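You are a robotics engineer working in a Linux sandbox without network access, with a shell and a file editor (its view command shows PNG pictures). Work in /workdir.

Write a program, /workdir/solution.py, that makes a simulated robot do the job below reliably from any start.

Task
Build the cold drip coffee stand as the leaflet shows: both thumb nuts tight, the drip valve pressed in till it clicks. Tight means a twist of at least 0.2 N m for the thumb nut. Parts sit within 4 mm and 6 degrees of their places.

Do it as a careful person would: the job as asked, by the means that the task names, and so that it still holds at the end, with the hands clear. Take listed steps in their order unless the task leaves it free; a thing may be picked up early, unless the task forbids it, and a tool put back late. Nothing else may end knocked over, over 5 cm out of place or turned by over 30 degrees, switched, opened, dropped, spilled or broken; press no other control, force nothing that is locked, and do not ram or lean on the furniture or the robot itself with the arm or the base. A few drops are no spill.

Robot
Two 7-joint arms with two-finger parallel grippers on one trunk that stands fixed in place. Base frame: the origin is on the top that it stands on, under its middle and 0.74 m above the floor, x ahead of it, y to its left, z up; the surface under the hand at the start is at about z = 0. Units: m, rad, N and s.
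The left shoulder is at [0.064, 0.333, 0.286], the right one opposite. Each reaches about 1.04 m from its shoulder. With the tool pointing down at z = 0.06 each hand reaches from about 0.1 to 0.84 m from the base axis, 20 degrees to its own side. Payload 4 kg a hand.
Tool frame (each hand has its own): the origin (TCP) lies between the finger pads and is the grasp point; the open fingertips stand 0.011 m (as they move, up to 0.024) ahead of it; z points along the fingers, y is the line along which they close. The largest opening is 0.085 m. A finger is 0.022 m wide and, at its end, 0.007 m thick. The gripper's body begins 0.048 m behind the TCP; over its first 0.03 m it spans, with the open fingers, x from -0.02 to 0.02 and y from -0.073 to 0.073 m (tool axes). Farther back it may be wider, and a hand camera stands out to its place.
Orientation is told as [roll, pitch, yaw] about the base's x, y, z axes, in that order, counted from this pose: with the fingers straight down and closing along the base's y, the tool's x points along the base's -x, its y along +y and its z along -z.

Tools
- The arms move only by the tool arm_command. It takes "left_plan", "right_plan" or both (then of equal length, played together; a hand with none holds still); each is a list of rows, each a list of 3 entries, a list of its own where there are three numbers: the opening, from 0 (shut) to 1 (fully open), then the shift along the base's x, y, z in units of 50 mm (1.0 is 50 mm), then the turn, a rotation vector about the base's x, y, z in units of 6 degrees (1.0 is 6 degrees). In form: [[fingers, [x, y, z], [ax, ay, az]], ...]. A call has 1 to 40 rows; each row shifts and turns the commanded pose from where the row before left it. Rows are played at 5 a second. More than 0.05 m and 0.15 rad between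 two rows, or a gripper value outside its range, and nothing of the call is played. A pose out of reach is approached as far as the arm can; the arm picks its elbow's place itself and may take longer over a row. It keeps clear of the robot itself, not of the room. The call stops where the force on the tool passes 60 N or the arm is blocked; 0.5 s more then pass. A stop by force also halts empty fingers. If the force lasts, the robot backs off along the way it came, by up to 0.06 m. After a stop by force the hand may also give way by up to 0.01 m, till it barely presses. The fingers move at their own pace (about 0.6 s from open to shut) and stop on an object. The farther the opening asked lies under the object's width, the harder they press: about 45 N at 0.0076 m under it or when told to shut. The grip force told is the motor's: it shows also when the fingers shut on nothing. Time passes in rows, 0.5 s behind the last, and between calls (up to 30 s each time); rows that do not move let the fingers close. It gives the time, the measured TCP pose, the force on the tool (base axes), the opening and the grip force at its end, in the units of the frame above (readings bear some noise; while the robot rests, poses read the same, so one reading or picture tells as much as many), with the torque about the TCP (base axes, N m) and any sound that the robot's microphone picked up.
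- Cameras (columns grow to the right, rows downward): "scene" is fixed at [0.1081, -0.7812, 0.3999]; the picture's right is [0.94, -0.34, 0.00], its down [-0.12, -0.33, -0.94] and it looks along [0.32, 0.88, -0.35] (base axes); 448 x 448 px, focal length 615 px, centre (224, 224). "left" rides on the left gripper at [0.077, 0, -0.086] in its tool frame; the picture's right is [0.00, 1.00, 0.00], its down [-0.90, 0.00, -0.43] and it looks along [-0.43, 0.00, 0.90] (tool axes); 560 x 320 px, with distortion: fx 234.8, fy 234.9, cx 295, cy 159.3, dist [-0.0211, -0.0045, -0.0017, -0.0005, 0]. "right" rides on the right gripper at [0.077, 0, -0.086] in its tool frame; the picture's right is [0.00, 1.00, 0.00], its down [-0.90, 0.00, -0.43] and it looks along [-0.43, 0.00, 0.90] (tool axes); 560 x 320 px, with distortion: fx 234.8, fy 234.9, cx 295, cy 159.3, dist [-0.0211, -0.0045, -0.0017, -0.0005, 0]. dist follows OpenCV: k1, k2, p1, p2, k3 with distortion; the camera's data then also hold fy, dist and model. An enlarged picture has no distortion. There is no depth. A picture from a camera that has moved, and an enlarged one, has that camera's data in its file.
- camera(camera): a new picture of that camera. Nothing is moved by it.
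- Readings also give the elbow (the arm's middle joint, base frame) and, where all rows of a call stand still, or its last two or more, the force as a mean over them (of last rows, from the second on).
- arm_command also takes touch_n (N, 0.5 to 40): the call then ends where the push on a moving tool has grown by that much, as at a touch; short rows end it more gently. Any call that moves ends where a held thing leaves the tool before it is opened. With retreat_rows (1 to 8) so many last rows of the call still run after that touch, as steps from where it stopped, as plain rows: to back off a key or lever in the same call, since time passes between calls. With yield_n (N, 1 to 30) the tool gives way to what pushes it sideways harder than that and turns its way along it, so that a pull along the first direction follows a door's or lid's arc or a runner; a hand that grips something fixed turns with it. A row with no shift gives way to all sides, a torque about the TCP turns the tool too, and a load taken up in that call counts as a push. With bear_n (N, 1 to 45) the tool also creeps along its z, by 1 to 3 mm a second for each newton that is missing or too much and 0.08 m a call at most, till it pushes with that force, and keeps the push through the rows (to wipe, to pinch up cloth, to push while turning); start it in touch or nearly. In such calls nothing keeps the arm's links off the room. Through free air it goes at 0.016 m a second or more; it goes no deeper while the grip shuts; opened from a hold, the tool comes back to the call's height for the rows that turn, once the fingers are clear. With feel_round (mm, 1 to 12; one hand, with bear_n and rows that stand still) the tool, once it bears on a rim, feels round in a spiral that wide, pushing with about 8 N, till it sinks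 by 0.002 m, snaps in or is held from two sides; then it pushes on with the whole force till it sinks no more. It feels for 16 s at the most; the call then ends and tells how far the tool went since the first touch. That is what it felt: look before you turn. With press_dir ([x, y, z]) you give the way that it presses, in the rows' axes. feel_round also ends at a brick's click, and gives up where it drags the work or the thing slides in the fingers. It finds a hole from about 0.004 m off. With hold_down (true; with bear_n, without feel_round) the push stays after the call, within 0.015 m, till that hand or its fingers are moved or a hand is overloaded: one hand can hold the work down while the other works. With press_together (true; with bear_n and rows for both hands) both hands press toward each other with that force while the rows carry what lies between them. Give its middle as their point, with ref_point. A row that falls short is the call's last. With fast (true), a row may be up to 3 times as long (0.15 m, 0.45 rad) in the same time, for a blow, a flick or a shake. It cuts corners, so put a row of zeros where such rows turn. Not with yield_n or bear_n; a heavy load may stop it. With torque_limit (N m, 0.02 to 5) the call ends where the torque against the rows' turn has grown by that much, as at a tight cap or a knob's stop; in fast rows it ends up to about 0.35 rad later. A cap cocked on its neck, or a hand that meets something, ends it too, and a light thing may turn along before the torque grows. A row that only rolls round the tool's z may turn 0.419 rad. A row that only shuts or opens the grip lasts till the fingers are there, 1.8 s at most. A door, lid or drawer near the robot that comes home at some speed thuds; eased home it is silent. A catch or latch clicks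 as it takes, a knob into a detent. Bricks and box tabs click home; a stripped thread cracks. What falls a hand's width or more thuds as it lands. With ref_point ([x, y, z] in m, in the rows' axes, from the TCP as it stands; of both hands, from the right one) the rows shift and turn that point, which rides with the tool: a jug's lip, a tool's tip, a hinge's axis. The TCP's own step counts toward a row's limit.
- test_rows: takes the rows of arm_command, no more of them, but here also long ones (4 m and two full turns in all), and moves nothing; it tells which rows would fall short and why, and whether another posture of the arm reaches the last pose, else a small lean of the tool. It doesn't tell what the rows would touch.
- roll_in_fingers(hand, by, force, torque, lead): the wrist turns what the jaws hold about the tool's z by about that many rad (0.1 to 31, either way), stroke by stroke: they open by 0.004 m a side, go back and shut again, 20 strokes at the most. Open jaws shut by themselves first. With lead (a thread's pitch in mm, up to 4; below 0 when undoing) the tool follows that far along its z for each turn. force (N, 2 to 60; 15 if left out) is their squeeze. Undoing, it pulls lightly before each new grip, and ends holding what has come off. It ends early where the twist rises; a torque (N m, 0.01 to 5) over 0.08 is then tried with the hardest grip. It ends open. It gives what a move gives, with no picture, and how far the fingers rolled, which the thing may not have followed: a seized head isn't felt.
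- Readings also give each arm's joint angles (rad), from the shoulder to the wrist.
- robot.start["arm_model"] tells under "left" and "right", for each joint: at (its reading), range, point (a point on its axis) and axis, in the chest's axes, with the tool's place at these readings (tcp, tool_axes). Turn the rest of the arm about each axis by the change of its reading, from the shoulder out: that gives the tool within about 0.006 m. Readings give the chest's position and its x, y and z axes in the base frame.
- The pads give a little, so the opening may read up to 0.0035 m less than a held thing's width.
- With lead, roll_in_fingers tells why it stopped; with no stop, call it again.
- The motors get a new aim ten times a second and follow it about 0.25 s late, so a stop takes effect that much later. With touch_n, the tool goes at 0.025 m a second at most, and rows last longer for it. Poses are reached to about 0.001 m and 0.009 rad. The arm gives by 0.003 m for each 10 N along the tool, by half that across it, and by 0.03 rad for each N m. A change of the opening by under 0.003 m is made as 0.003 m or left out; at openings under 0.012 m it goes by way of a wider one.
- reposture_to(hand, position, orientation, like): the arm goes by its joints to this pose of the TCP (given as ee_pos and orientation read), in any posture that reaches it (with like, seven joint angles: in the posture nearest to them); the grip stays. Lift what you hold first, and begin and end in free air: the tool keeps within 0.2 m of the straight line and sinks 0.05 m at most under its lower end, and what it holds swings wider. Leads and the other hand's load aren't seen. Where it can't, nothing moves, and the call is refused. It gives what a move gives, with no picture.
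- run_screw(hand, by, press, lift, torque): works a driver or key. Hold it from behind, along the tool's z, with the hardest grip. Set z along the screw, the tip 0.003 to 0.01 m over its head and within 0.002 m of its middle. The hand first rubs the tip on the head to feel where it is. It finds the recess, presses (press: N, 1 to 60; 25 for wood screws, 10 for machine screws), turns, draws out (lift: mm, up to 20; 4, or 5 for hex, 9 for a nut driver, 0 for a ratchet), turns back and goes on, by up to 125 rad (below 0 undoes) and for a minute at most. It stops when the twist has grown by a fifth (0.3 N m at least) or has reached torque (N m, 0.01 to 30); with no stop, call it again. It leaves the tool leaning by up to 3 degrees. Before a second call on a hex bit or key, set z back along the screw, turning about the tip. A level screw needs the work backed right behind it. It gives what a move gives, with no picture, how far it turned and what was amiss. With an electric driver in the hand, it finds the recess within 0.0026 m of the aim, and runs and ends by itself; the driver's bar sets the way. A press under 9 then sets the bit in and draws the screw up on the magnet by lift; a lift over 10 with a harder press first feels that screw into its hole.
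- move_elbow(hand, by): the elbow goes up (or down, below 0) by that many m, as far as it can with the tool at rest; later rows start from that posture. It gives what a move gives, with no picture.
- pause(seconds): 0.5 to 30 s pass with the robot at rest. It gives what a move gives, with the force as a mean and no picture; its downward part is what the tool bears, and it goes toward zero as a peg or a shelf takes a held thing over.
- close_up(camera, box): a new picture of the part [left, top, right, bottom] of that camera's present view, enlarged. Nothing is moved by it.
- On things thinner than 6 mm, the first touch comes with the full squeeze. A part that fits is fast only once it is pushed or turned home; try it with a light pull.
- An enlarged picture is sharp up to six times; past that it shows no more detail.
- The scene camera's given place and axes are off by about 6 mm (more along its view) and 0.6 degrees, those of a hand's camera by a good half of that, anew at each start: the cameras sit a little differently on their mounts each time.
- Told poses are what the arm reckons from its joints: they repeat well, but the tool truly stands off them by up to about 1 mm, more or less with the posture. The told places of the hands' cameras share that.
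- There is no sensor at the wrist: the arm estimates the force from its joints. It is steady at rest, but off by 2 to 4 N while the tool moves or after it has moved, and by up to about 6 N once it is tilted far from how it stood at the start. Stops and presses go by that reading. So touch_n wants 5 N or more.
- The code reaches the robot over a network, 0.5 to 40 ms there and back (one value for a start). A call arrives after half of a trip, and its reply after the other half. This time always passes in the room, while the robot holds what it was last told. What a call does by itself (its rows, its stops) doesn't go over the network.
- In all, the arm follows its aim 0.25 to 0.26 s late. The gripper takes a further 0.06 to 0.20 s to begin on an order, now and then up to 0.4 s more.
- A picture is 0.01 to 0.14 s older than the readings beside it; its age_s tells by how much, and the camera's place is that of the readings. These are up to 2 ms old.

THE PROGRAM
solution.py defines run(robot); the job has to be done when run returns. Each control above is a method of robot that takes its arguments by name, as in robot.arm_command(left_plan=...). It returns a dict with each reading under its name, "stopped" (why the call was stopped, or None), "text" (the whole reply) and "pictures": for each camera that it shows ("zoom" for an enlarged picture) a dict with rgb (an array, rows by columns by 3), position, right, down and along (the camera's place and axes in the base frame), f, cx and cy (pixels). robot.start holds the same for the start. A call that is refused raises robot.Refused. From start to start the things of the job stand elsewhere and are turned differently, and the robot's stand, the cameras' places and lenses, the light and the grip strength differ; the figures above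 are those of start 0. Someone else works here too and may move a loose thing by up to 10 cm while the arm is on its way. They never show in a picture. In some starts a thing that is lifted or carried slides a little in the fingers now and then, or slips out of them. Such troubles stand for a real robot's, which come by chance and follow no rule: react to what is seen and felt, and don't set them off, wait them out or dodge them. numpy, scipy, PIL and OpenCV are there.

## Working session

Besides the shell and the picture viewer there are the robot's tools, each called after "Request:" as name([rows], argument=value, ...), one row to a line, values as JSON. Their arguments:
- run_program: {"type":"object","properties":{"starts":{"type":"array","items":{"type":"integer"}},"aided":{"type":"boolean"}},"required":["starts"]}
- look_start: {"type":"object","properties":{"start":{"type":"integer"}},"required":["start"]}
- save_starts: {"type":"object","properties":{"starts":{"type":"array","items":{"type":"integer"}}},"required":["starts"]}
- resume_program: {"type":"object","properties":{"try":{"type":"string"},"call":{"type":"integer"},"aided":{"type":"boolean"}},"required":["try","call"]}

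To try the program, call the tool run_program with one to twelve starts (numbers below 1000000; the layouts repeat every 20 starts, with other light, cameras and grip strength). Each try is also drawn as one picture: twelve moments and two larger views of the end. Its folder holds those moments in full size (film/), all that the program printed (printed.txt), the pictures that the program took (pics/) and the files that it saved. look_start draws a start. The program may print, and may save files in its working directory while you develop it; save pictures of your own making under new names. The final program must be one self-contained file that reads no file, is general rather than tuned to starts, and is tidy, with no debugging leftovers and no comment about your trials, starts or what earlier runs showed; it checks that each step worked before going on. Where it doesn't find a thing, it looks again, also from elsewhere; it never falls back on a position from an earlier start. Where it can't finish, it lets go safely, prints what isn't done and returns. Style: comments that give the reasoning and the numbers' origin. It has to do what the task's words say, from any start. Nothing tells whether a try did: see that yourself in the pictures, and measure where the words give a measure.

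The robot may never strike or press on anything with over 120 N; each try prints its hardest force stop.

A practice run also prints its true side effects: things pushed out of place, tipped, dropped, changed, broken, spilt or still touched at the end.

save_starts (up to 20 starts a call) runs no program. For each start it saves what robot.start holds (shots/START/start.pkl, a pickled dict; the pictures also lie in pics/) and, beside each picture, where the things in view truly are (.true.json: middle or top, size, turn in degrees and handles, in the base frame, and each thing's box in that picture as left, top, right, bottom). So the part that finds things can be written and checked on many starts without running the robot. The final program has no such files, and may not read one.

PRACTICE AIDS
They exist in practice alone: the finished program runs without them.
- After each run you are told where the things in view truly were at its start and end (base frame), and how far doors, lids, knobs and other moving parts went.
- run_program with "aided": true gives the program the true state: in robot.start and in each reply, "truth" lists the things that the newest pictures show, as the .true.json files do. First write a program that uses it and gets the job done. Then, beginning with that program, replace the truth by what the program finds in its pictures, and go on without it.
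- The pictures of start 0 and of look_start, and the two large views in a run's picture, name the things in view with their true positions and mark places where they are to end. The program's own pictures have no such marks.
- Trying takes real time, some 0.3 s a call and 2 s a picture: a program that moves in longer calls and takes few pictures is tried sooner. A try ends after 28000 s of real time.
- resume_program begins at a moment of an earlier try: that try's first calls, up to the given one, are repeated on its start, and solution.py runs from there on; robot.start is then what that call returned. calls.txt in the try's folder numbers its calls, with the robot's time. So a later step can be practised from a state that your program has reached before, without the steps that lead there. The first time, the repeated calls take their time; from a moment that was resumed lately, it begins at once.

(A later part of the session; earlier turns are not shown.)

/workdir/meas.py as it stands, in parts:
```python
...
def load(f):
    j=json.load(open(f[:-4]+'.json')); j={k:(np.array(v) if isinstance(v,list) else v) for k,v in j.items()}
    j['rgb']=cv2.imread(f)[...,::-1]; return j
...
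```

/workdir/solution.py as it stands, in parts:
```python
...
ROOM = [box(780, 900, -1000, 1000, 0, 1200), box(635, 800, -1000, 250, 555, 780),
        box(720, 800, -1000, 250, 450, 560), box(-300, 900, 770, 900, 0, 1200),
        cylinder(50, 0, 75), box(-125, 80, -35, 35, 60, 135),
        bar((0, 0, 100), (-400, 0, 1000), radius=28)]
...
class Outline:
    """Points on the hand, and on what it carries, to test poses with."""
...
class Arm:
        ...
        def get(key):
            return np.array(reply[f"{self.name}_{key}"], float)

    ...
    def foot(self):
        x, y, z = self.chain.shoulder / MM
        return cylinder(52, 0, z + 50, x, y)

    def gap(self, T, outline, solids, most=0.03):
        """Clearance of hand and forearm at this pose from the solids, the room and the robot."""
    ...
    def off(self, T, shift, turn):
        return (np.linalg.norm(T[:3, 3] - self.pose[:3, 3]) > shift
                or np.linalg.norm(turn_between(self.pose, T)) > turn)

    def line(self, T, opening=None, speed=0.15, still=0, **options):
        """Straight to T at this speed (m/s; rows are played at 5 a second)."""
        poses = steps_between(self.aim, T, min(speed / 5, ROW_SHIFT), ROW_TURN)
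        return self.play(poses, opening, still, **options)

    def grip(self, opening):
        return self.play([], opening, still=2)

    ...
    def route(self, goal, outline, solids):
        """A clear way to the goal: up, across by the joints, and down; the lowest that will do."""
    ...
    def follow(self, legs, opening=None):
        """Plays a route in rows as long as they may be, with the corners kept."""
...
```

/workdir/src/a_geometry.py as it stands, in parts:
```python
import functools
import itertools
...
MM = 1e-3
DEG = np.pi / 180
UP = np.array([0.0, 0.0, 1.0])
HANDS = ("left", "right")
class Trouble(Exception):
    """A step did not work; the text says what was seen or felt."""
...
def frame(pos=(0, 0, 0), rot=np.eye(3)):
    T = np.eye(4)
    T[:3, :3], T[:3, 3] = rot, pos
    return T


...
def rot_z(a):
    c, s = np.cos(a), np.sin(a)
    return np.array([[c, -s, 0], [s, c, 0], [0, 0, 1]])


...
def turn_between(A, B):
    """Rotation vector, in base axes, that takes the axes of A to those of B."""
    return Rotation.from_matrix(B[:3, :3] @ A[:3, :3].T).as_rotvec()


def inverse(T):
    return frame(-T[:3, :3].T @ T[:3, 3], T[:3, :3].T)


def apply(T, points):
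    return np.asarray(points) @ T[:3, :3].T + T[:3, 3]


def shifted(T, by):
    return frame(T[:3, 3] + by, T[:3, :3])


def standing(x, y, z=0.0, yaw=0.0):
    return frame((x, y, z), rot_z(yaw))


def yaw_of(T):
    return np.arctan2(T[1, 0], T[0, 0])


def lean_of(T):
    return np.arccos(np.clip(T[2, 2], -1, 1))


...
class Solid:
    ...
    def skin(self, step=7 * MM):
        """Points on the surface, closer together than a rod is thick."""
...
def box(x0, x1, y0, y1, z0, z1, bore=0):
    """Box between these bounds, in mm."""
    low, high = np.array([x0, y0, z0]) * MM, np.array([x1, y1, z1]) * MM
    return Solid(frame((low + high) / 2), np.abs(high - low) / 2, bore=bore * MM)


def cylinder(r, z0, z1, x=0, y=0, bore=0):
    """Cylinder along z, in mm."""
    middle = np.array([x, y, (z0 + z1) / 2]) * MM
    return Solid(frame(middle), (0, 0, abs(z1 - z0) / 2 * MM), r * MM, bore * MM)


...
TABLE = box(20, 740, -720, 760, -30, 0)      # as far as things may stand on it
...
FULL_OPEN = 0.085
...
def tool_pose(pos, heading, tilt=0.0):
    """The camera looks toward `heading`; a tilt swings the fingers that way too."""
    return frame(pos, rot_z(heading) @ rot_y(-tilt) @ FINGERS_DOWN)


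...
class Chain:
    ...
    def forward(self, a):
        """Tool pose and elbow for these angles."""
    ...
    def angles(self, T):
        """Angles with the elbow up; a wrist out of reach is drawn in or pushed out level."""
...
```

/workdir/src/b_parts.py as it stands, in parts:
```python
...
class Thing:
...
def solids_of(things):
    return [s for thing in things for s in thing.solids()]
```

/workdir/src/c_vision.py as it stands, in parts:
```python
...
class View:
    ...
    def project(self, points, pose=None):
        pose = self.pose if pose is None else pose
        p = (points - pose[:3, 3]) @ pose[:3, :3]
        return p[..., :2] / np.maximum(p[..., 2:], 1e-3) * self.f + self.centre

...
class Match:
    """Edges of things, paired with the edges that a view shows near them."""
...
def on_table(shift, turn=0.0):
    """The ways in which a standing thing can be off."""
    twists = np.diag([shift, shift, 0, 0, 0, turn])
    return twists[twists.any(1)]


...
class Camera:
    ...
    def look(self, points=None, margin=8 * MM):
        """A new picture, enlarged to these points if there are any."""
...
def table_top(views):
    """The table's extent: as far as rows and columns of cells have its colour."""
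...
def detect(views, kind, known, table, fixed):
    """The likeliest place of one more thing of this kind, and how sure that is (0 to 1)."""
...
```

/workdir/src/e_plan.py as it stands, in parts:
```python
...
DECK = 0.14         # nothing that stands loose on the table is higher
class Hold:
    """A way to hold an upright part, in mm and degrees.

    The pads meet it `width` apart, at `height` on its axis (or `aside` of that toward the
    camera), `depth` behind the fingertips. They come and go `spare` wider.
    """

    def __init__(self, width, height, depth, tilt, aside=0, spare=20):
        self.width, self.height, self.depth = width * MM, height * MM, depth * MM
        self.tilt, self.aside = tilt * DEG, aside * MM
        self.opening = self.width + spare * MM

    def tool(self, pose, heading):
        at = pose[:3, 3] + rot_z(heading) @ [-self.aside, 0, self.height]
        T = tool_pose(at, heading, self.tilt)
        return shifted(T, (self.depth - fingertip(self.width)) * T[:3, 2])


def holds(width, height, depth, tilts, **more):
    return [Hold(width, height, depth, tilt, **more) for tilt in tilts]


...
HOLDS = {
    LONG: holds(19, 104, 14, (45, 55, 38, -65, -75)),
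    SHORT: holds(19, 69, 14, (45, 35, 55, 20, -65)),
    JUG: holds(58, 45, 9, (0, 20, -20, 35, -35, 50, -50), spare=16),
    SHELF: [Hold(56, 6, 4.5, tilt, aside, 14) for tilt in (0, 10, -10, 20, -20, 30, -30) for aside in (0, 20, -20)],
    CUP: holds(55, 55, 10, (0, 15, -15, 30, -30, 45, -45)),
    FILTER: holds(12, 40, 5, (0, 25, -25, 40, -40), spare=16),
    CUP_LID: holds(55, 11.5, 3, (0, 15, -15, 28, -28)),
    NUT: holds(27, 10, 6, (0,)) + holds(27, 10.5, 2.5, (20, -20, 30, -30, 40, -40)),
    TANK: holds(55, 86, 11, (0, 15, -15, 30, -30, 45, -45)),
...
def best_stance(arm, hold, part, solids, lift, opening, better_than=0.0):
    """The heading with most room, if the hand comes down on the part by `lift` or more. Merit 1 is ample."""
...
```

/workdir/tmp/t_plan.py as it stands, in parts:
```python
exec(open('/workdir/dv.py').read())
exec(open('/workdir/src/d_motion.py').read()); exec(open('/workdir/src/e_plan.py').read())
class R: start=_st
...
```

```bash
cd /workdir && python3 - <<'E'
s=open('src/e_plan.py').read()
s=s.replace('''    camera), `depth` behind the fingertips. They come and go `spare` wider.
    """

    def __init__(self, width, height, depth, tilt, aside=0, spare=20):
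        self.width, self.height, self.depth = width * MM, height * MM, depth * MM
        self.tilt, self.aside = tilt * DEG, aside * MM
        self.opening = self.width + spare * MM
''','''    camera), `depth` behind the fingertips. They come `spare` wider and leave `loose` wider.
    A hold that is not `final` only serves to move the part on the table.
    """

    def __init__(self, width, height, depth, tilt, aside=0, spare=20, loose=10, final=True):
        self.width, self.height, self.depth = width * MM, height * MM, depth * MM
        self.tilt, self.aside, self.final = tilt * DEG, aside * MM, final
        self.opening, self.release = self.width + spare * MM, self.width + loose * MM
''')
s=s.replace("FILTER: holds(12, 40, 5, (0, 25, -25, 40, -40), spare=16),","FILTER: holds(12, 40, 4, (0,), loose=3.5) + holds(12, 39, 6, (25, -25, 40, -40), final=False),")
s=s.replace("holds(27, 10.5, 2.5, (20, -20, 30, -30, 40, -40)),","holds(27, 10.5, 2.5, (20, -20, 30, -30, 40, -40), final=False),")
s=s.replace("spare=16),","spare=16, loose=7),")
open('src/e_plan.py','w').write(s)
E
cat > src/f_task.py <<'E'


# ----------------------------------------------------------------------------
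# The table: what stands where, and getting about over it
# ----------------------------------------------------------------------------

KIT = (SHELF, SHELF, LONG, LONG, SHORT, SHORT, TANK, CUP, NUT, NUT, VALVE, CUP_LID, TANK_LID, FILTER, JUG)
# What a part rests in at the start, under the part's own frame; these stay where they are.
HOLDERS = {LONG: [cylinder(32, -10, 0), cylinder(4, 0, 20)], SHELF: [box(-51, 51, -45, 45, -12, 0)],
           VALVE: [cylinder(40, -5, 27)]}
HOLDERS[SHORT] = HOLDERS[LONG]
SIDE = {"left": 1, "right": -1}
SURE = 0.27


def viewpoint(arm, target, distance, heading, tilt):
    """The tool's pose that shows the target in the middle of what the fingers leave free."""
    T = tool_pose((0, 0, 0), heading, tilt)
    ray = tool_pose((0, 0, 0), heading, tilt + 10 * DEG)[:3, 2]
    return shifted(T, target - distance * ray - apply(T, arm.camera.mount[:3, 3]))


class Bench:
    def __init__(self, robot):
        self.robot = robot
        self.arms = [Arm(robot, name) for name in HANDS]
        self.arms[0].other, self.arms[1].other = self.arms[::-1]
        self.base, self.leaflet, self.table = None, None, TABLE
        self.loose, self.fitted, self.holders = [], [], []

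    def stand(self):
        return [self.base] + self.fitted

    def things(self):
        return [t for t in (self.base, self.leaflet) if t] + self.fitted + self.loose

    def solids(self, *without):
        return solids_of(t for t in self.things() if t not in without) + self.holders

    def park_pose(self, arm):
        return tool_pose((0.14, SIDE[arm.name] * 0.60, 0.42), -SIDE[arm.name] * 90 * DEG)

    def travel(self, arm, goal, opening=None, load=None):
        """Takes the tool to the goal through free air. `load` is a part in its fingers."""
        width = arm.width if load or opening is None else max(opening, arm.width)
        outline = Outline(min(width, FULL_OPEN), load and apply(inverse(arm.pose), load.skin()))
        # Until all is found, anything may be as high as the rods.
        deck = DECK if self.leaflet else (ROD_TOP + 12) * MM
        for _ in range(3):
            legs = arm.route(goal, outline, self.solids(load), deck)
            if legs is None:
                raise Trouble(f"the {arm.name} arm has no clear way")
            before = arm.pose
            reply = arm.follow(legs, opening)
            if load:
                load.pose = arm.pose @ inverse(before) @ load.pose
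            if reply["stopped"]:
                raise Trouble(f"the {arm.name} arm was stopped on its way: {reply['stopped']}")
            if not arm.off(goal, 3 * MM, 0.03):
                return
        raise Trouble(f"the {arm.name} arm falls short")

    def park(self, arm):
        if arm.off(self.park_pose(arm), 0.02, 0.2):
            self.travel(arm, self.park_pose(arm))

    def can_be(self, arm, T):
        return arm.slack(T) > 0.05 and arm.gap(T, Outline(FULL_OPEN), self.solids()) > 0.02

    def views_of_table(self, arm, shift=0.0):
        self.park(arm.other)
        side, views = SIDE[arm.name], []
        for x, y in ((0.24, 0.50), (0.46, 0.46), (0.46, 0.18), (0.24, 0.12)):
            T = tool_pose((x + shift, side * (y - shift) + 0.02, 0.38), -side * 90 * DEG, -8 * DEG)
            if self.can_be(arm, T):
                self.travel(arm, T, FULL_OPEN)
                views.append(arm.camera.look())
        return views

    def calibrate(self, arm):
        """Looks at the base from above on four sides, and aslant from two."""
        self.park(arm.other)
        middle = self.base.pose[:3, 3] + UP * 0.13
        sights = [(k * 90, -12, 0.33) for k in range(4)] + [(90, 28, 0.40), (270, 28, 0.40)]
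        poses = [viewpoint(arm, middle, distance, yaw_of(self.base.pose) + heading * DEG, tilt * DEG)
                 for heading, tilt, distance in sights]
        views = []
        for T in sorted(poses, key=lambda T: arm.chain.angles(T)[6]):
            if self.can_be(arm, T):
                self.travel(arm, T, FULL_OPEN)
                views.append(arm.camera.look(self.base.skin(), 15 * MM))
        if not arm.camera.calibrate(views, self.base, []):
            raise Trouble(f"the {arm.name} camera does not make out the base")

    def identify(self, views, kinds, known):
        """Things of these kinds, as far as the views leave no doubt about them."""
        fixed = [arm.foot() for arm in self.arms] + ROOM
        found = []
        for kind in kinds:
            thing, sure = detect(views, kind, known + found, self.table, fixed)
            note("detect", kind.name, thing and thing.pose[:2, 3], sure)
            if sure > SURE:
                found.append(thing)
        return found

    def survey(self):
        """Finds the base, calibrates the cameras on it, and finds all else."""
        for arm in sorted(self.arms, key=lambda arm: -abs(arm.pose[1, 3])):
            self.park(arm)
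        seen = {arm: self.views_of_table(arm) for arm in self.arms}
        views = sum(seen.values(), [])
        self.table = table_top(views)
        self.base, = self.identify(views, [BASE], [])
        for arm in self.arms[::-1]:
            self.calibrate(arm)
            for view in seen[arm]:
                view.pose = view.pose @ arm.camera.error
        self.leaflet, *self.loose = self.identify(views, (LEAFLET, *KIT), [self.base])
        self.holders = [s.moved(t.pose) for t in self.loose for s in HOLDERS.get(t.kind, [])]


# ----------------------------------------------------------------------------
# The job
# ----------------------------------------------------------------------------

class Step:
    """A part's place: `x` along the base, its underside at `z`; it enters `into` at the height `mouth`."""

    def __init__(self, kind, x, z, into, mouth):
        self.kind, self.into, self.mouth = kind, into, mouth * MM
        self.place = frame((x * MM, 0, z * MM))


LOWER = PLATE_TOP + 120 + 10        # the shelves' upper faces
UPPER = LOWER + 85 + 10
FOOT = 13.5                         # cup and tank hang this far into a shelf

STEPS = [*(Step(LONG, x, PLATE_TOP, BASE, ROD_TOP) for x in RODS),
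         Step(JUG, 0, RECESS_FLOOR, BASE, PLATE_TOP),
         Step(SHELF, 0, LOWER - 10, BASE, ROD_TOP),
         Step(CUP, 0, LOWER - FOOT, SHELF, LOWER),
         Step(FILTER, 0, LOWER - FOOT + 17, CUP, LOWER - FOOT + 68),
         Step(CUP_LID, 0, LOWER - FOOT + 68 - 7, CUP, LOWER - FOOT + 68),
         *(Step(SHORT, x, LOWER, BASE, ROD_TOP) for x in RODS),
         Step(SHELF, 0, UPPER - 10, BASE, ROD_TOP),
         *(Step(NUT, x, UPPER, BASE, ROD_TOP) for x in RODS),
         Step(TANK, 0, UPPER - FOOT, SHELF, UPPER),
         Step(TANK_LID, 0, UPPER - FOOT + 101 - 7, TANK, UPPER - FOOT + 101),
         Step(VALVE, 0, UPPER - FOOT + 101 + 8 - 108, TANK_LID, UPPER - FOOT + 101 + 8)]
TOUCH = 7.0


class Move:
    """One hand taking one part from one stance to another."""

    def __init__(self, arm, hold, part, pick, put):
        self.arm, self.hold, self.part, self.pick, self.put = arm, hold, part, pick, put
        self.merit = min(pick.merit, put.merit)


class Builder(Bench):
    def plan(self, parts, goal, final, enough=0.75):
        """The roomiest way to bring one of the parts to the goal; the first with enough room will do."""
        kind, best = parts[0].kind, None
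        lift = max(s.high[2] for s in solids_of(self.stand())) + 0.025 - goal[2, 3] if final else 0.04
        for hold in HOLDS[kind]:
            for part in parts if hold.final or not final else []:
                solids = self.solids(part)
                for arm in sorted(self.arms, key=lambda arm: -SIDE[arm.name] * (part.pose[1, 3] - 0.03)):
                    least = best.merit if best else 0.1
                    with self.parked(arm.other):
                        pick = best_stance(arm, hold, part, solids, 0.04, hold.opening, least)
                        put = pick and best_stance(arm, hold, Thing(kind, goal), solids, lift, hold.release, least)
                    if put:
                        best = Move(arm, hold, part, pick, put)
            if best and best.merit >= enough:
                break
        return best

    @contextlib.contextmanager
    def parked(self, arm):
        """Lets the arm count as parked while the other's moves are planned."""
        kept = arm.pose, arm.elbow
        arm.pose = self.park_pose(arm)
        arm.elbow = arm.chain.forward(arm.chain.angles(arm.pose))[1]
        yield
        arm.pose, arm.elbow = kept

    def locate(self, arm, things, slack, points=None, without=()):
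        """Takes a close picture and corrects the things' pose by it."""
        points = np.vstack([t.skin() for t in things]) if points is None else points
        view = arm.camera.look(points, 12 * MM)
        found = fit([view], things, self.solids(*things, *without), slack, things[0].pose[:3, 3])
        note("locate", things[0].kind.name, found, view, things, self.solids(*things, *without))
        if found.support > 0.4:
            for thing in things:
                thing.pose = found.moved @ thing.pose
        return found.support > 0.4

    def descend(self, arm, goal, part=None, touch=TOUCH, **options):
        before = arm.pose
        reply = arm.line(goal, touch_n=touch, **options)
        note("descend", reply["stopped"], (arm.pose[:3, 3] - goal[:3, 3]) / MM, arm.force)
        if part:
            part.pose = arm.pose @ inverse(before) @ part.pose
        return reply

    def carry(self, arm, goal, part, **options):
        before = arm.pose
        reply = arm.line(goal, still=2, **options)
        part.pose = arm.pose @ inverse(before) @ part.pose
        if reply["stopped"]:
            raise Trouble(reply["stopped"])

    def in_hand(self, arm, part):
        """Takes a close picture of a held part and corrects its pose by it."""
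        R = arm.pose[:3, :3]
        x, y, z = R.T
        none = np.zeros(3)
        slack = [np.r_[6 * MM * x, none], np.r_[6 * MM * z, none], np.r_[none, 4 * DEG * y], np.r_[0.4 * MM * y, none]]
        view = arm.camera.look(part.skin(), 10 * MM)
        found = fit([view], [part], [], slack, arm.pose[:3, 3] + 0.012 * z)
        note("in_hand", part.kind.name, found, view, [part], [], arm)
        return found

    def pick(self, move):
        arm, hold, part = move.arm, move.hold, move.part
        self.park(arm.other)
        self.travel(arm, move.pick.above, hold.opening)
        before = part.pose
        if not self.locate(arm, [part], on_table(8 * MM, 0 if part.kind.round else 3 * DEG), without=[]):
            raise Trouble(f"the {part.kind.name} is not where it was")
        moved = part.pose @ inverse(before)
        arm.line(moved @ move.pick.above)
        if self.descend(arm, moved @ move.pick.pose, still=2)["stopped"]:
            raise Trouble("the fingers met something")
        arm.grip(0.0)
        note("grip", arm.width / MM, arm.force)
        if abs(arm.width - hold.width) > 4 * MM:
            raise Trouble(f"the fingers shut to {arm.width / MM:.0f} mm on the {part.kind.name}")
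        # The pads have drawn it to their middle.
        y = arm.pose[:3, 1]
        part.pose = shifted(part.pose, y * (y @ (arm.pose[:3, 3] - part.pose[:3, 3])))
        self.carry(arm, moved @ move.pick.above, part, speed=0.1)
        self.in_hand(arm, part)

    def aim(self, arm, part, goal):
        """The pose to command, so that the held part comes to stand at the goal."""
        yaw = yaw_of(part.pose)
        if not part.kind.round:
            yaw += (yaw_of(goal) - yaw + np.pi / 2) % np.pi - np.pi / 2
        moved = standing(*goal[:3, 3], yaw) @ inverse(part.pose)
        return moved @ arm.pose

    def put(self, move, step):
        arm, hold, part = move.arm, move.hold, move.part
        self.travel(arm, move.put.above, load=part)
        self.in_hand(arm, part)
        self.locate(arm, self.stand(), on_table(8 * MM, 2 * DEG))
        into = [t for t in self.stand() if t.kind is step.into][-1]

        def goal(z):
            T = self.base.pose @ step.place
            if into is not self.base:
                T[:2, 3] = into.pose[:2, 3]
            T[2, 3] = z
            return T

        seat = step.place[2, 3]
        self.carry(arm, self.aim(arm, part, goal(part.pose[2, 3])), part)
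        self.descend(arm, self.aim(arm, part, goal(step.mouth + 12 * MM)), part, still=2)
        around = apply(goal(step.mouth), part.kind.skin * [1, 1, 0])
        self.locate(arm, self.stand() if into is self.base else [into], on_table(3 * MM),
                    np.vstack([around - UP * 0.03, around + UP * 0.02]))
        self.carry(arm, self.aim(arm, part, goal(step.mouth + 5 * MM)), part, speed=0.03)
        note("aligned", (part.pose[:3, 3] - goal(step.mouth + 5 * MM)[:3, 3]) / MM, lean_of(part.pose) / DEG)
        arm.camera.look(around, 10 * MM)
        self.descend(arm, shifted(arm.aim, UP * (seat - 4 * MM - part.pose[2, 3])), part)
        note("seat", (part.pose[2, 3] - seat) / MM)
        arm.camera.look(part.skin(), 10 * MM)
        if step.kind is NUT:
            self.screw(arm, part)
        elif step.kind is VALVE:
            reply = self.descend(arm, shifted(arm.aim, -UP * 12 * MM), part, touch=35)
            note("valve", reply["text"])
        elif part.pose[2, 3] > seat + 2.5 * MM:
            raise Trouble(f"the {part.kind.name} stops {(part.pose[2, 3] - seat) / MM:.0f} mm short")
        arm.grip(hold.release)
        part.pose = goal(seat)
        self.loose.remove(part)
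        self.fitted.append(part)
        arm.line(shifted(arm.aim, UP * (move.put.above[2, 3] - arm.aim[2, 3])), speed=0.1, still=2)
        self.locate(arm, [part], np.diag([3 * MM, 3 * MM, 3 * MM, 0, 0, 0])[:3])
        part.pose[2, 3] = seat

    def screw(self, arm, part):
        for _ in range(6):
            reply = arm.note(self.robot.roll_in_fingers(hand=arm.name, by=31, force=15, torque=0.3, lead=1.25))
            arm.aim = arm.pose
            note("screw", reply["text"])
            if reply["stopped"]:
                break

    def build(self, steps):
        for step in steps:
            parts = [t for t in self.loose if t.kind is step.kind]
            move = self.plan(parts, self.base.pose @ step.place, True)
            note("STEP", step.kind.name, move and (move.arm.name, move.hold.tilt / DEG, move.merit))
            self.pick(move)
            self.put(move, step)
E
sed -i 's/^import functools/import contextlib\nimport functools/' src/a_geometry.py
cat > src/dev.py <<'E'

# ---- development only
import pickle, time, traceback, sys
np.set_printoptions(precision=2, suppress=True, linewidth=200)
LOG=[]; _n=[0]
def _draw(view,things,screens,name):
    k=2
    im=cv2.resize(np.clip(view.rgb[...,::-1],0,255).astype(np.uint8),None,fx=k,fy=k,interpolation=cv2.INTER_CUBIC)
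    m=Match(view,things,screens,0.6*MM)
    for p,c in zip(view.project(m.points),m.clear):
        cv2.circle(im,tuple(np.round(((p+0.5)*k-0.5)*16).astype(int)),20,(0,int(255*min(1,c*1.5)),int(255*(1-c))),-1,cv2.LINE_AA,4)
    cv2.imwrite(name,im,[cv2.IMWRITE_JPEG_QUALITY,88])
def _pack(v): return dict(rgb=v.rgb.astype(np.uint8),f=v.f,cx=v.centre[0],cy=v.centre[1],pose=v.pose,robot=[(s.pose,s.half,s.radius,s.bore) for s in v.robot])
def note(tag,*a):
    if tag in ('locate','in_hand'):
        name,f,view,things,screens=a[:5]; _n[0]+=1
        P=things[0].pose; Q=f.moved@P; d=(Q[:3,3]-P[:3,3])/MM; w=turn_between(P,Q)/DEG
        tool=None
        if tag=='in_hand':
            tool=a[5].pose; h=np.arctan2(tool[1,1],tool[0,1])-np.pi/2; R=rot_z(h); d=d@R; w=w@R
        print(f'  #{_n[0]} {tag} {name}: support {f.support:.2f} n {f.points} shift {d} turn {w}')
        _draw(view,[Thing(t.kind,f.moved@t.pose) for t in things],screens,f'v{_n[0]:03d}_{tag}.jpg')
        LOG.append(dict(n=_n[0],tag=tag,view=_pack(view),things=[(t.kind.name,t.pose.copy()) for t in things],screens=[(s.pose,s.half,s.radius,s.bore) for s in screens],moved=f.moved,tool=tool))
    else: print(('' if tag=='STEP' else '  ')+tag,*[f'{x:.2f}' if isinstance(x,(float,np.floating)) else x for x in a])
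def run(robot):
    b=Builder(robot)
    try:
        b.survey()
        print('cal',[(a.camera.error[:3,3]/MM,turn_between(np.eye(4),a.camera.error)/MM) for a in b.arms],b.base.pose[:2,3]/MM,yaw_of(b.base.pose)/DEG)
        b.build(STEPS)
    except Exception as e:
        traceback.print_exc(file=sys.stdout)
    pickle.dump(LOG,open('log.pkl','wb'))
E
cat > build.sh <<'E'
#!/bin/bash
cd /workdir; cat src/[a-f]_*.py "$@" > solution.py; python3 -m py_compile solution.py
E
./build.sh src/dev.py
```

```text
(no output)
```

Request:
run_program(starts=[24])

```text
start 24: the program ran to its end; ended at 157 s after 61 calls; force stops 0; side effects: ct long is still touched; picture: runs/012_start24/film.png
truly, at the start (base frame, m): stand base middle [0.303, 0.05, 0.132], turned 128.0 degrees; long sleeve middle [0.501, 0.295, 0.07], turned -82.0 degrees; short sleeve middle [0.516, 0.196, 0.053], turned -82.0 degrees; stand shelf middle [0.2, 0.274, 0.017], turned -88.0 degrees; long sleeve middle [0.508, 0.245, 0.07], turned -82.0 degrees; short sleeve middle [0.523, 0.146, 0.053], turned -82.0 degrees; stand shelf middle [0.29, 0.277, 0.017], turned -88.0 degrees; coffee jug middle [0.446, -0.214, 0.046], turned -177.0 degrees; grounds cup middle [0.588, -0.418, 0.034], turned -112.0 degrees; water tank middle [0.509, -0.089, 0.051], turned 88.0 degrees; steel filter middle [0.503, 0.024, 0.023], turned 47.0 degrees; cup lid middle [0.246, -0.284, 0.008], turned -118.0 degrees; tank lid middle [0.441, -0.35, 0.008], turned 135.0 degrees; thumb nut middle [0.573, 0.498, 0.007], turned 93.0 degrees; thumb nut middle [0.622, 0.291, 0.007], turned -69.0 degrees; drip valve middle [0.529, -0.175, 0.066], turned -94.0 degrees
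truly, at the end (base frame, m): stand base middle [0.303, 0.05, 0.132], turned 128.0 degrees; long sleeve middle [0.26, 0.106, 0.082], turned 39.0 degrees; short sleeve middle [0.516, 0.196, 0.053], turned -82.0 degrees; stand shelf middle [0.2, 0.274, 0.017], turned -88.0 degrees; long sleeve middle [0.509, 0.245, 0.07], turned -82.0 degrees; short sleeve middle [0.523, 0.146, 0.053], turned -82.0 degrees; stand shelf middle [0.29, 0.277, 0.017], turned -88.0 degrees; coffee jug middle [0.446, -0.214, 0.046], turned -177.0 degrees; grounds cup middle [0.588, -0.418, 0.034], turned -112.0 degrees; water tank middle [0.509, -0.089, 0.051], turned 88.0 degrees; steel filter middle [0.503, 0.024, 0.023], turned 47.0 degrees; cup lid middle [0.246, -0.284, 0.008], turned -118.0 degrees; tank lid middle [0.441, -0.35, 0.008], turned 135.0 degrees; thumb nut middle [0.573, 0.498, 0.007], turned 93.0 degrees; thumb nut middle [0.622, 0.291, 0.007], turned -69.0 degrees; drip valve middle [0.529, -0.175, 0.066], turned -94.0 degrees
  detect base [0.3  0.05] 0.63
  detect leaflet [ 0.59 -0.04] 0.54
  detect shelf [0.2  0.27] 0.64
  detect shelf [0.29 0.28] 0.62
  detect long sleeve [0.5 0.3] 0.71
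  detect long sleeve [0.51 0.25] 0.71
  detect short sleeve [0.52 0.15] 0.71
  detect short sleeve [0.51 0.2 ] 0.69
  detect water tank [ 0.51 -0.09] 0.44
  detect grounds cup [ 0.59 -0.42] 0.48
  detect thumb nut [0.57 0.5 ] 0.74
  detect thumb nut [0.62 0.29] 0.72
  detect drip valve [ 0.53 -0.18] 0.46
  detect cup lid [ 0.25 -0.28] 0.77
  detect tank lid [ 0.44 -0.35] 0.76
  detect filter [0.5  0.02] 0.60
  detect jug [ 0.45 -0.21] 0.40
cal [(array([-1.72, -1.74,  0.95]), array([-2.74, -0.69, -0.58])), (array([1.49, 2.28, 5.73]), array([-2.38, -2.85,  2.8 ]))] [302.89  50.44] 128.0770880146525
STEP long sleeve ('left', 45.0, 1.0)
  #1 locate long sleeve: support 0.86 n 107 shift [0.64 0.25 0.  ] turn [0. 0. 0.]
  descend None [ 0.41 -0.7   0.93] [1.5 0.4 1. ]
  grip 18.90 [1.5 0.3 1.4]
  #2 in_hand long sleeve: support 0.91 n 87 shift [ 2.4  -0.08 -0.96] turn [ 0.   -0.44  0.  ]
  #3 in_hand long sleeve: support 0.94 n 85 shift [ 2.58 -0.01 -1.01] turn [-0.    0.34 -0.  ]
  #4 locate base: support 0.65 n 57 shift [0.59 0.71 0.  ] turn [0.   0.   0.33]
  descend None [0.06 0.75 0.9 ] [-3.1 -2.7 -0.3]
  #5 locate base: support 0.83 n 21 shift [0.93 0.64 0.  ] turn [0. 0. 0.]
  aligned [-0.09 -0.82  0.88] 0.33
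  descend stopped in row 9 (left hand): the force on the tool changed by as much as was asked; the commanded pose now lies on the row's line, as far along as the tool got [-1.48 -0.67  7.89] [-4.1 -2.4  2.3]
  seat 3.00
Traceback (most recent call last):
  File "solution.py", line 1391, in run
    b.build(STEPS)
    ~~~~~~~^^^^^^^
  File "solution.py", line 1361, in build
    self.put(move, step)
    ~~~~~~~~^^^^^^^^^^^^
  File "solution.py", line 1338, in put
    raise Trouble(f"the {part.kind.name} stops {(part.pose[2, 3] - seat) / MM:.0f} mm short")
<run_path>.Trouble: the long sleeve stops 3 mm short
```

```bash
cd /workdir && ls && ls src runs/012_start24 && wc -l src/* && cat src/a_geometry.py
```

```text
__pycache__
build.sh
dv.py
lib0.py
meas.py
mont.py
pics
runs
shots
solution.py
src
start0
tmp
runs/012_start24:
calls.txt
film
film.png
log.pkl
pics
printed.txt
solution.py
v001_locate.jpg
v002_in_hand.jpg
v003_in_hand.jpg
v004_locate.jpg
v005_locate.jpg

src:
a_geometry.py
b_parts.py
c_vision.py
d_motion.py
dev.py
dev_collect.py
e_plan.py
f_task.py
  278 src/a_geometry.py
  135 src/b_parts.py
  377 src/c_vision.py
  170 src/d_motion.py
   33 src/dev.py
   34 src/dev_collect.py
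   91 src/e_plan.py
  310 src/f_task.py
 1428 total
import contextlib
import functools
import itertools

import cv2
import numpy as np
from scipy import ndimage
from scipy.spatial.transform import Rotation

MM = 1e-3
DEG = np.pi / 180
UP = np.array([0.0, 0.0, 1.0])
HANDS = ("left", "right")


class Trouble(Exception):
    """A step did not work; the text says what was seen or felt."""


# ----------------------------------------------------------------------------
# Frames (4 x 4 matrices) and solids
# ----------------------------------------------------------------------------

def frame(pos=(0, 0, 0), rot=np.eye(3)):
    T = np.eye(4)
    T[:3, :3], T[:3, 3] = rot, pos
    return T


def rot_y(a):
    c, s = np.cos(a), np.sin(a)
    return np.array([[c, 0, s], [0, 1, 0], [-s, 0, c]])


def rot_z(a):
    c, s = np.cos(a), np.sin(a)
    return np.array([[c, -s, 0], [s, c, 0], [0, 0, 1]])


def rot_of(vector):
    return Rotation.from_rotvec(vector).as_matrix()


def turn_between(A, B):
    """Rotation vector, in base axes, that takes the axes of A to those of B."""
    return Rotation.from_matrix(B[:3, :3] @ A[:3, :3].T).as_rotvec()


def inverse(T):
    return frame(-T[:3, :3].T @ T[:3, 3], T[:3, :3].T)


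def apply(T, points):
    return np.asarray(points) @ T[:3, :3].T + T[:3, 3]


def shifted(T, by):
    return frame(T[:3, 3] + by, T[:3, :3])


def standing(x, y, z=0.0, yaw=0.0):
    return frame((x, y, z), rot_z(yaw))


def yaw_of(T):
    return np.arctan2(T[1, 0], T[0, 0])


def lean_of(T):
    return np.arccos(np.clip(T[2, 2], -1, 1))


def with_height(xy, z):
    return np.concatenate([xy, np.full((*xy.shape[:-1], 1), z)], axis=-1)


def unit(v):
    return v / np.maximum(np.linalg.norm(v, axis=-1, keepdims=True), 1e-12)


class Solid:
    """A box, or with a radius a cylinder, round the z axis; it may be bored along that axis."""

    def __init__(self, pose, half, radius=0.0, bore=0.0):
        self.pose, self.half, self.radius, self.bore = pose, np.array(half, float), radius, bore
        reach = np.abs(pose[:3, :3]) @ (self.half + [radius, radius, 0])
        self.low, self.high = pose[:3, 3] - reach, pose[:3, 3] + reach
        self.size = np.sqrt(self.half @ self.half + radius ** 2)

    def moved(self, T):
        return Solid(T @ self.pose, self.half, self.radius, self.bore)

    def filled(self):
        return Solid(self.pose, self.half, self.radius)

    def distance(self, points):
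        p = (points - self.pose[:3, 3]) @ self.pose[:3, :3]
        d = np.abs(p) - self.half
        side = (np.hypot(np.maximum(d[..., 0], 0), np.maximum(d[..., 1], 0))
                + np.minimum(np.maximum(d[..., 0], d[..., 1]), 0) - self.radius)
        if self.bore:
            side = np.maximum(side, self.bore - np.hypot(p[..., 0], p[..., 1]))
        return (np.hypot(np.maximum(side, 0), np.maximum(d[..., 2], 0))
                + np.minimum(np.maximum(side, d[..., 2]), 0))

    def hides(self, eye, points, grow=0.0):
        """Which of the points lie behind this solid, made larger by `grow`, as seen from the eye."""
        o = (eye - self.pose[:3, 3]) @ self.pose[:3, :3]
        d = (points - eye) @ self.pose[:3, :3] + 1e-12

        def within(r):
            a, b = (d[:, :2] ** 2).sum(1), d[:, :2] @ o[:2]
            root = np.sqrt(np.maximum(b * b - a * (o[:2] @ o[:2] - r * r), 0))
            return (-b - root) / a, (-b + root) / a

        half = self.half + self.radius * np.array([1, 1, 0]) + grow
        ends = np.sort([(-half - o) / d, (half - o) / d], axis=0)
        enters, leaves = np.maximum(ends[0].max(1), 0), np.minimum(ends[1].min(1), 1)
        if self.radius:
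            first, last = within(self.radius + grow)
            enters, leaves = np.maximum(enters, first), np.minimum(leaves, last)
        hidden = leaves > enters
        if self.bore > max(grow, 0):
            first, last = within(self.bore - grow)
            hidden &= (first > enters) | (last < leaves)
        return hidden

    def skin(self, step=7 * MM):
        """Points on the surface, closer together than a rod is thick."""
        def span(h):
            return np.linspace(-h, h, int(2 * h / step) + 2)

        hx, hy, hz = self.half
        if self.radius:
            a = np.linspace(0, 2 * np.pi, int(2 * np.pi * self.radius / step) + 5)
            ring = self.radius * np.c_[np.cos(a), np.sin(a)]
            points = [(*p, z) for p in ring for z in span(hz)]
            points += [(*(k * p), z) for p in ring[::2] for k in (0.3, 0.65) for z in (-hz, hz)]
        else:
            grid = np.array(list(itertools.product(span(hx), span(hy), span(hz))))
            points = grid[np.isclose(np.abs(grid), self.half).any(1)]
        return apply(self.pose, points)


def box(x0, x1, y0, y1, z0, z1, bore=0):
    """Box between these bounds, in mm."""
    low, high = np.array([x0, y0, z0]) * MM, np.array([x1, y1, z1]) * MM
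    return Solid(frame((low + high) / 2), np.abs(high - low) / 2, bore=bore * MM)


def cylinder(r, z0, z1, x=0, y=0, bore=0):
    """Cylinder along z, in mm."""
    middle = np.array([x, y, (z0 + z1) / 2]) * MM
    return Solid(frame(middle), (0, 0, abs(z1 - z0) / 2 * MM), r * MM, bore * MM)


def bar(a, b, half_x=0, half_y=0, radius=0):
    """Bar from a to b, in mm; half_x lies as near the x axis as it can."""
    a, b = np.array(a) * MM, np.array(b) * MM
    z = unit(b - a)
    y = unit(np.cross(z, [1, 1e-6, 0]))
    pose = frame((a + b) / 2, np.c_[np.cross(y, z), y, z])
    return Solid(pose, (half_x * MM, half_y * MM, np.linalg.norm(b - a) / 2), radius * MM)


TABLE = box(20, 740, -720, 760, -30, 0)      # as far as things may stand on it


def gap_between(points, solids, most=0.03):
    """Least distance from the points to the solids; more than `most` is of no interest."""
    low, high = points.min(0) - most, points.max(0) + most
    for solid in solids:
        if (solid.low < high).all() and (solid.high > low).all():
            near = points[((points > solid.low - most) & (points < solid.high + most)).all(1)]
            if len(near):
                most = min(most, solid.distance(near).min())
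            if most <= 0:
                break
    return most


# ----------------------------------------------------------------------------
# The hand and the arm
# ----------------------------------------------------------------------------

FULL_OPEN = 0.085
FINGERS_DOWN = np.diag([-1.0, 1.0, -1.0])       # tool axes at orientation 0, 0, 0


def tool_pose(pos, heading, tilt=0.0):
    """The camera looks toward `heading`; a tilt swings the fingers that way too."""
    return frame(pos, rot_z(heading) @ rot_y(-tilt) @ FINGERS_DOWN)


def fingertip(width):
    """How far the tips stand ahead of the TCP. They swing on links of 57 mm."""
    return min(0.024, np.sqrt(0.05715 ** 2 - (width / 2 - 0.0049) ** 2) - 0.032)


def finger_solids(width):
    w, tip = width / 2 / MM, fingertip(width) / MM
    solids = []
    for s in (1, -1):
        solids += [box(-11, 11, s * w, s * (w + 7.5), tip - 38, tip),
                   box(-9, 9, s * (w + 7), s * (w + 13), tip - 42, tip - 7)]
    return solids


def hand_solids(width):
    """The hand behind its fingers, in the tool frame, as measured in side views of it."""
    w, tip = width / 2 / MM, fingertip(width) / MM
    solids = [box(-20, 20, -22, 22, -62, -48), box(-20, 20, -42, 42, -98, -62),
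              cylinder(38, -215, -98),
              bar((76, 0, -89), (87, 0, -113), 13, 13),        # camera
              bar((38, 0, -122), (73, 0, -108), 5, 6),         # its stalk
              box(37, 77, -46, 46, -168, -135),                # sensor head on the wrist
              box(-53, -30, -15, 15, -124, -83)]               # plug housing
    for s in (1, -1):
        knuckle, heel = (0, s * (w + 8), tip - 43), (0, s * (w + 25), tip - 48)
        top = (0, s * (56 + 0.2 * w), -66 - 0.55 * w)
        solids += [bar((0, s * 13, -68), knuckle, 19, 6), bar(knuckle, heel, 14, 7),
                   bar(heel, top, 14, 8), bar(top, (0, s * 30, -80), 14, 8)]
    return solids


class Chain:
    """An arm as a ball shoulder, an elbow and a ball wrist (true to about 1 cm).

    Angles are counted about +z, +y, +z, +y, +z, +y, +z of the arm stretched upward.
    """

    def __init__(self, start, hand):
        model = start["arm_model"][hand]
        T, points, signs = np.eye(4), [], []
        for i, (point, axis, at) in enumerate(zip(model["point"], model["axis"], model["at"])):
            point, axis = apply(T, point), T[:3, :3] @ axis
            points.append(point)
            signs.append(np.sign(axis[1 if i % 2 else 2]))
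            back = rot_of(-at * unit(axis))
            T = frame(point - back @ point, back) @ T
        heights = [points[1][2], points[3][2], points[5][2], apply(T, model["tcp"])[2]]
        self.upper, self.fore, self.hand = np.diff(heights)
        self.shoulder = np.array([*points[0][:2], heights[0]]) + start["chest position"]
        self.signs = np.array(signs)
        self.low, self.high = np.array(model["range"]).T

    def forward(self, a):
        """Tool pose and elbow for these angles."""
        R = rot_z(a[0]) @ rot_y(a[1]) @ rot_z(a[2])
        elbow = self.shoulder + self.upper * R[:, 2]
        R = R @ rot_y(a[3])
        wrist = elbow + self.fore * R[:, 2]
        R = R @ rot_z(a[4]) @ rot_y(a[5]) @ rot_z(a[6] + np.pi)
        return frame(wrist + self.hand * R[:, 2], R), elbow

    def angles(self, T):
        """Angles with the elbow up; a wrist out of reach is drawn in or pushed out level."""
        d = T[:3, 3] - self.hand * T[:3, 2] - self.shoulder
        span = np.clip(np.linalg.norm(d), 0.2, 0.73)
        out = np.sqrt(max(span ** 2 - d[2] ** 2, 1e-4))
        u, f = self.upper, self.fore
        bend = np.arccos((span ** 2 - u * u - f * f) / (2 * u * f))
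        lean = np.arctan2(out, d[2]) - np.arctan2(f * np.sin(bend), u + f * np.cos(bend))
        swing = np.arctan2(d[1], d[0])
        M = (rot_z(swing) @ rot_y(lean + bend)).T @ T[:3, :3] @ rot_z(np.pi)
        return np.array([swing, lean, 0, bend, np.arctan2(M[1, 2], M[0, 2]),
                         np.arccos(np.clip(M[2, 2], -1, 1)), np.arctan2(M[2, 1], -M[2, 0])])

    def limits(self):
        """The joints' ranges, kept off the stretched elbow and the flipped wrist."""
        low, high = self.low.copy(), self.high.copy()
        low[[0, 3, 4, 5]] = -2.5, 0.35, -2.2, 0.15
        high[[0, 4]] = 2.5, 2.2
        return low, high

    def slack(self, a):
        low, high = self.limits()
        return min((a - low).min(), (high - a).min())
```

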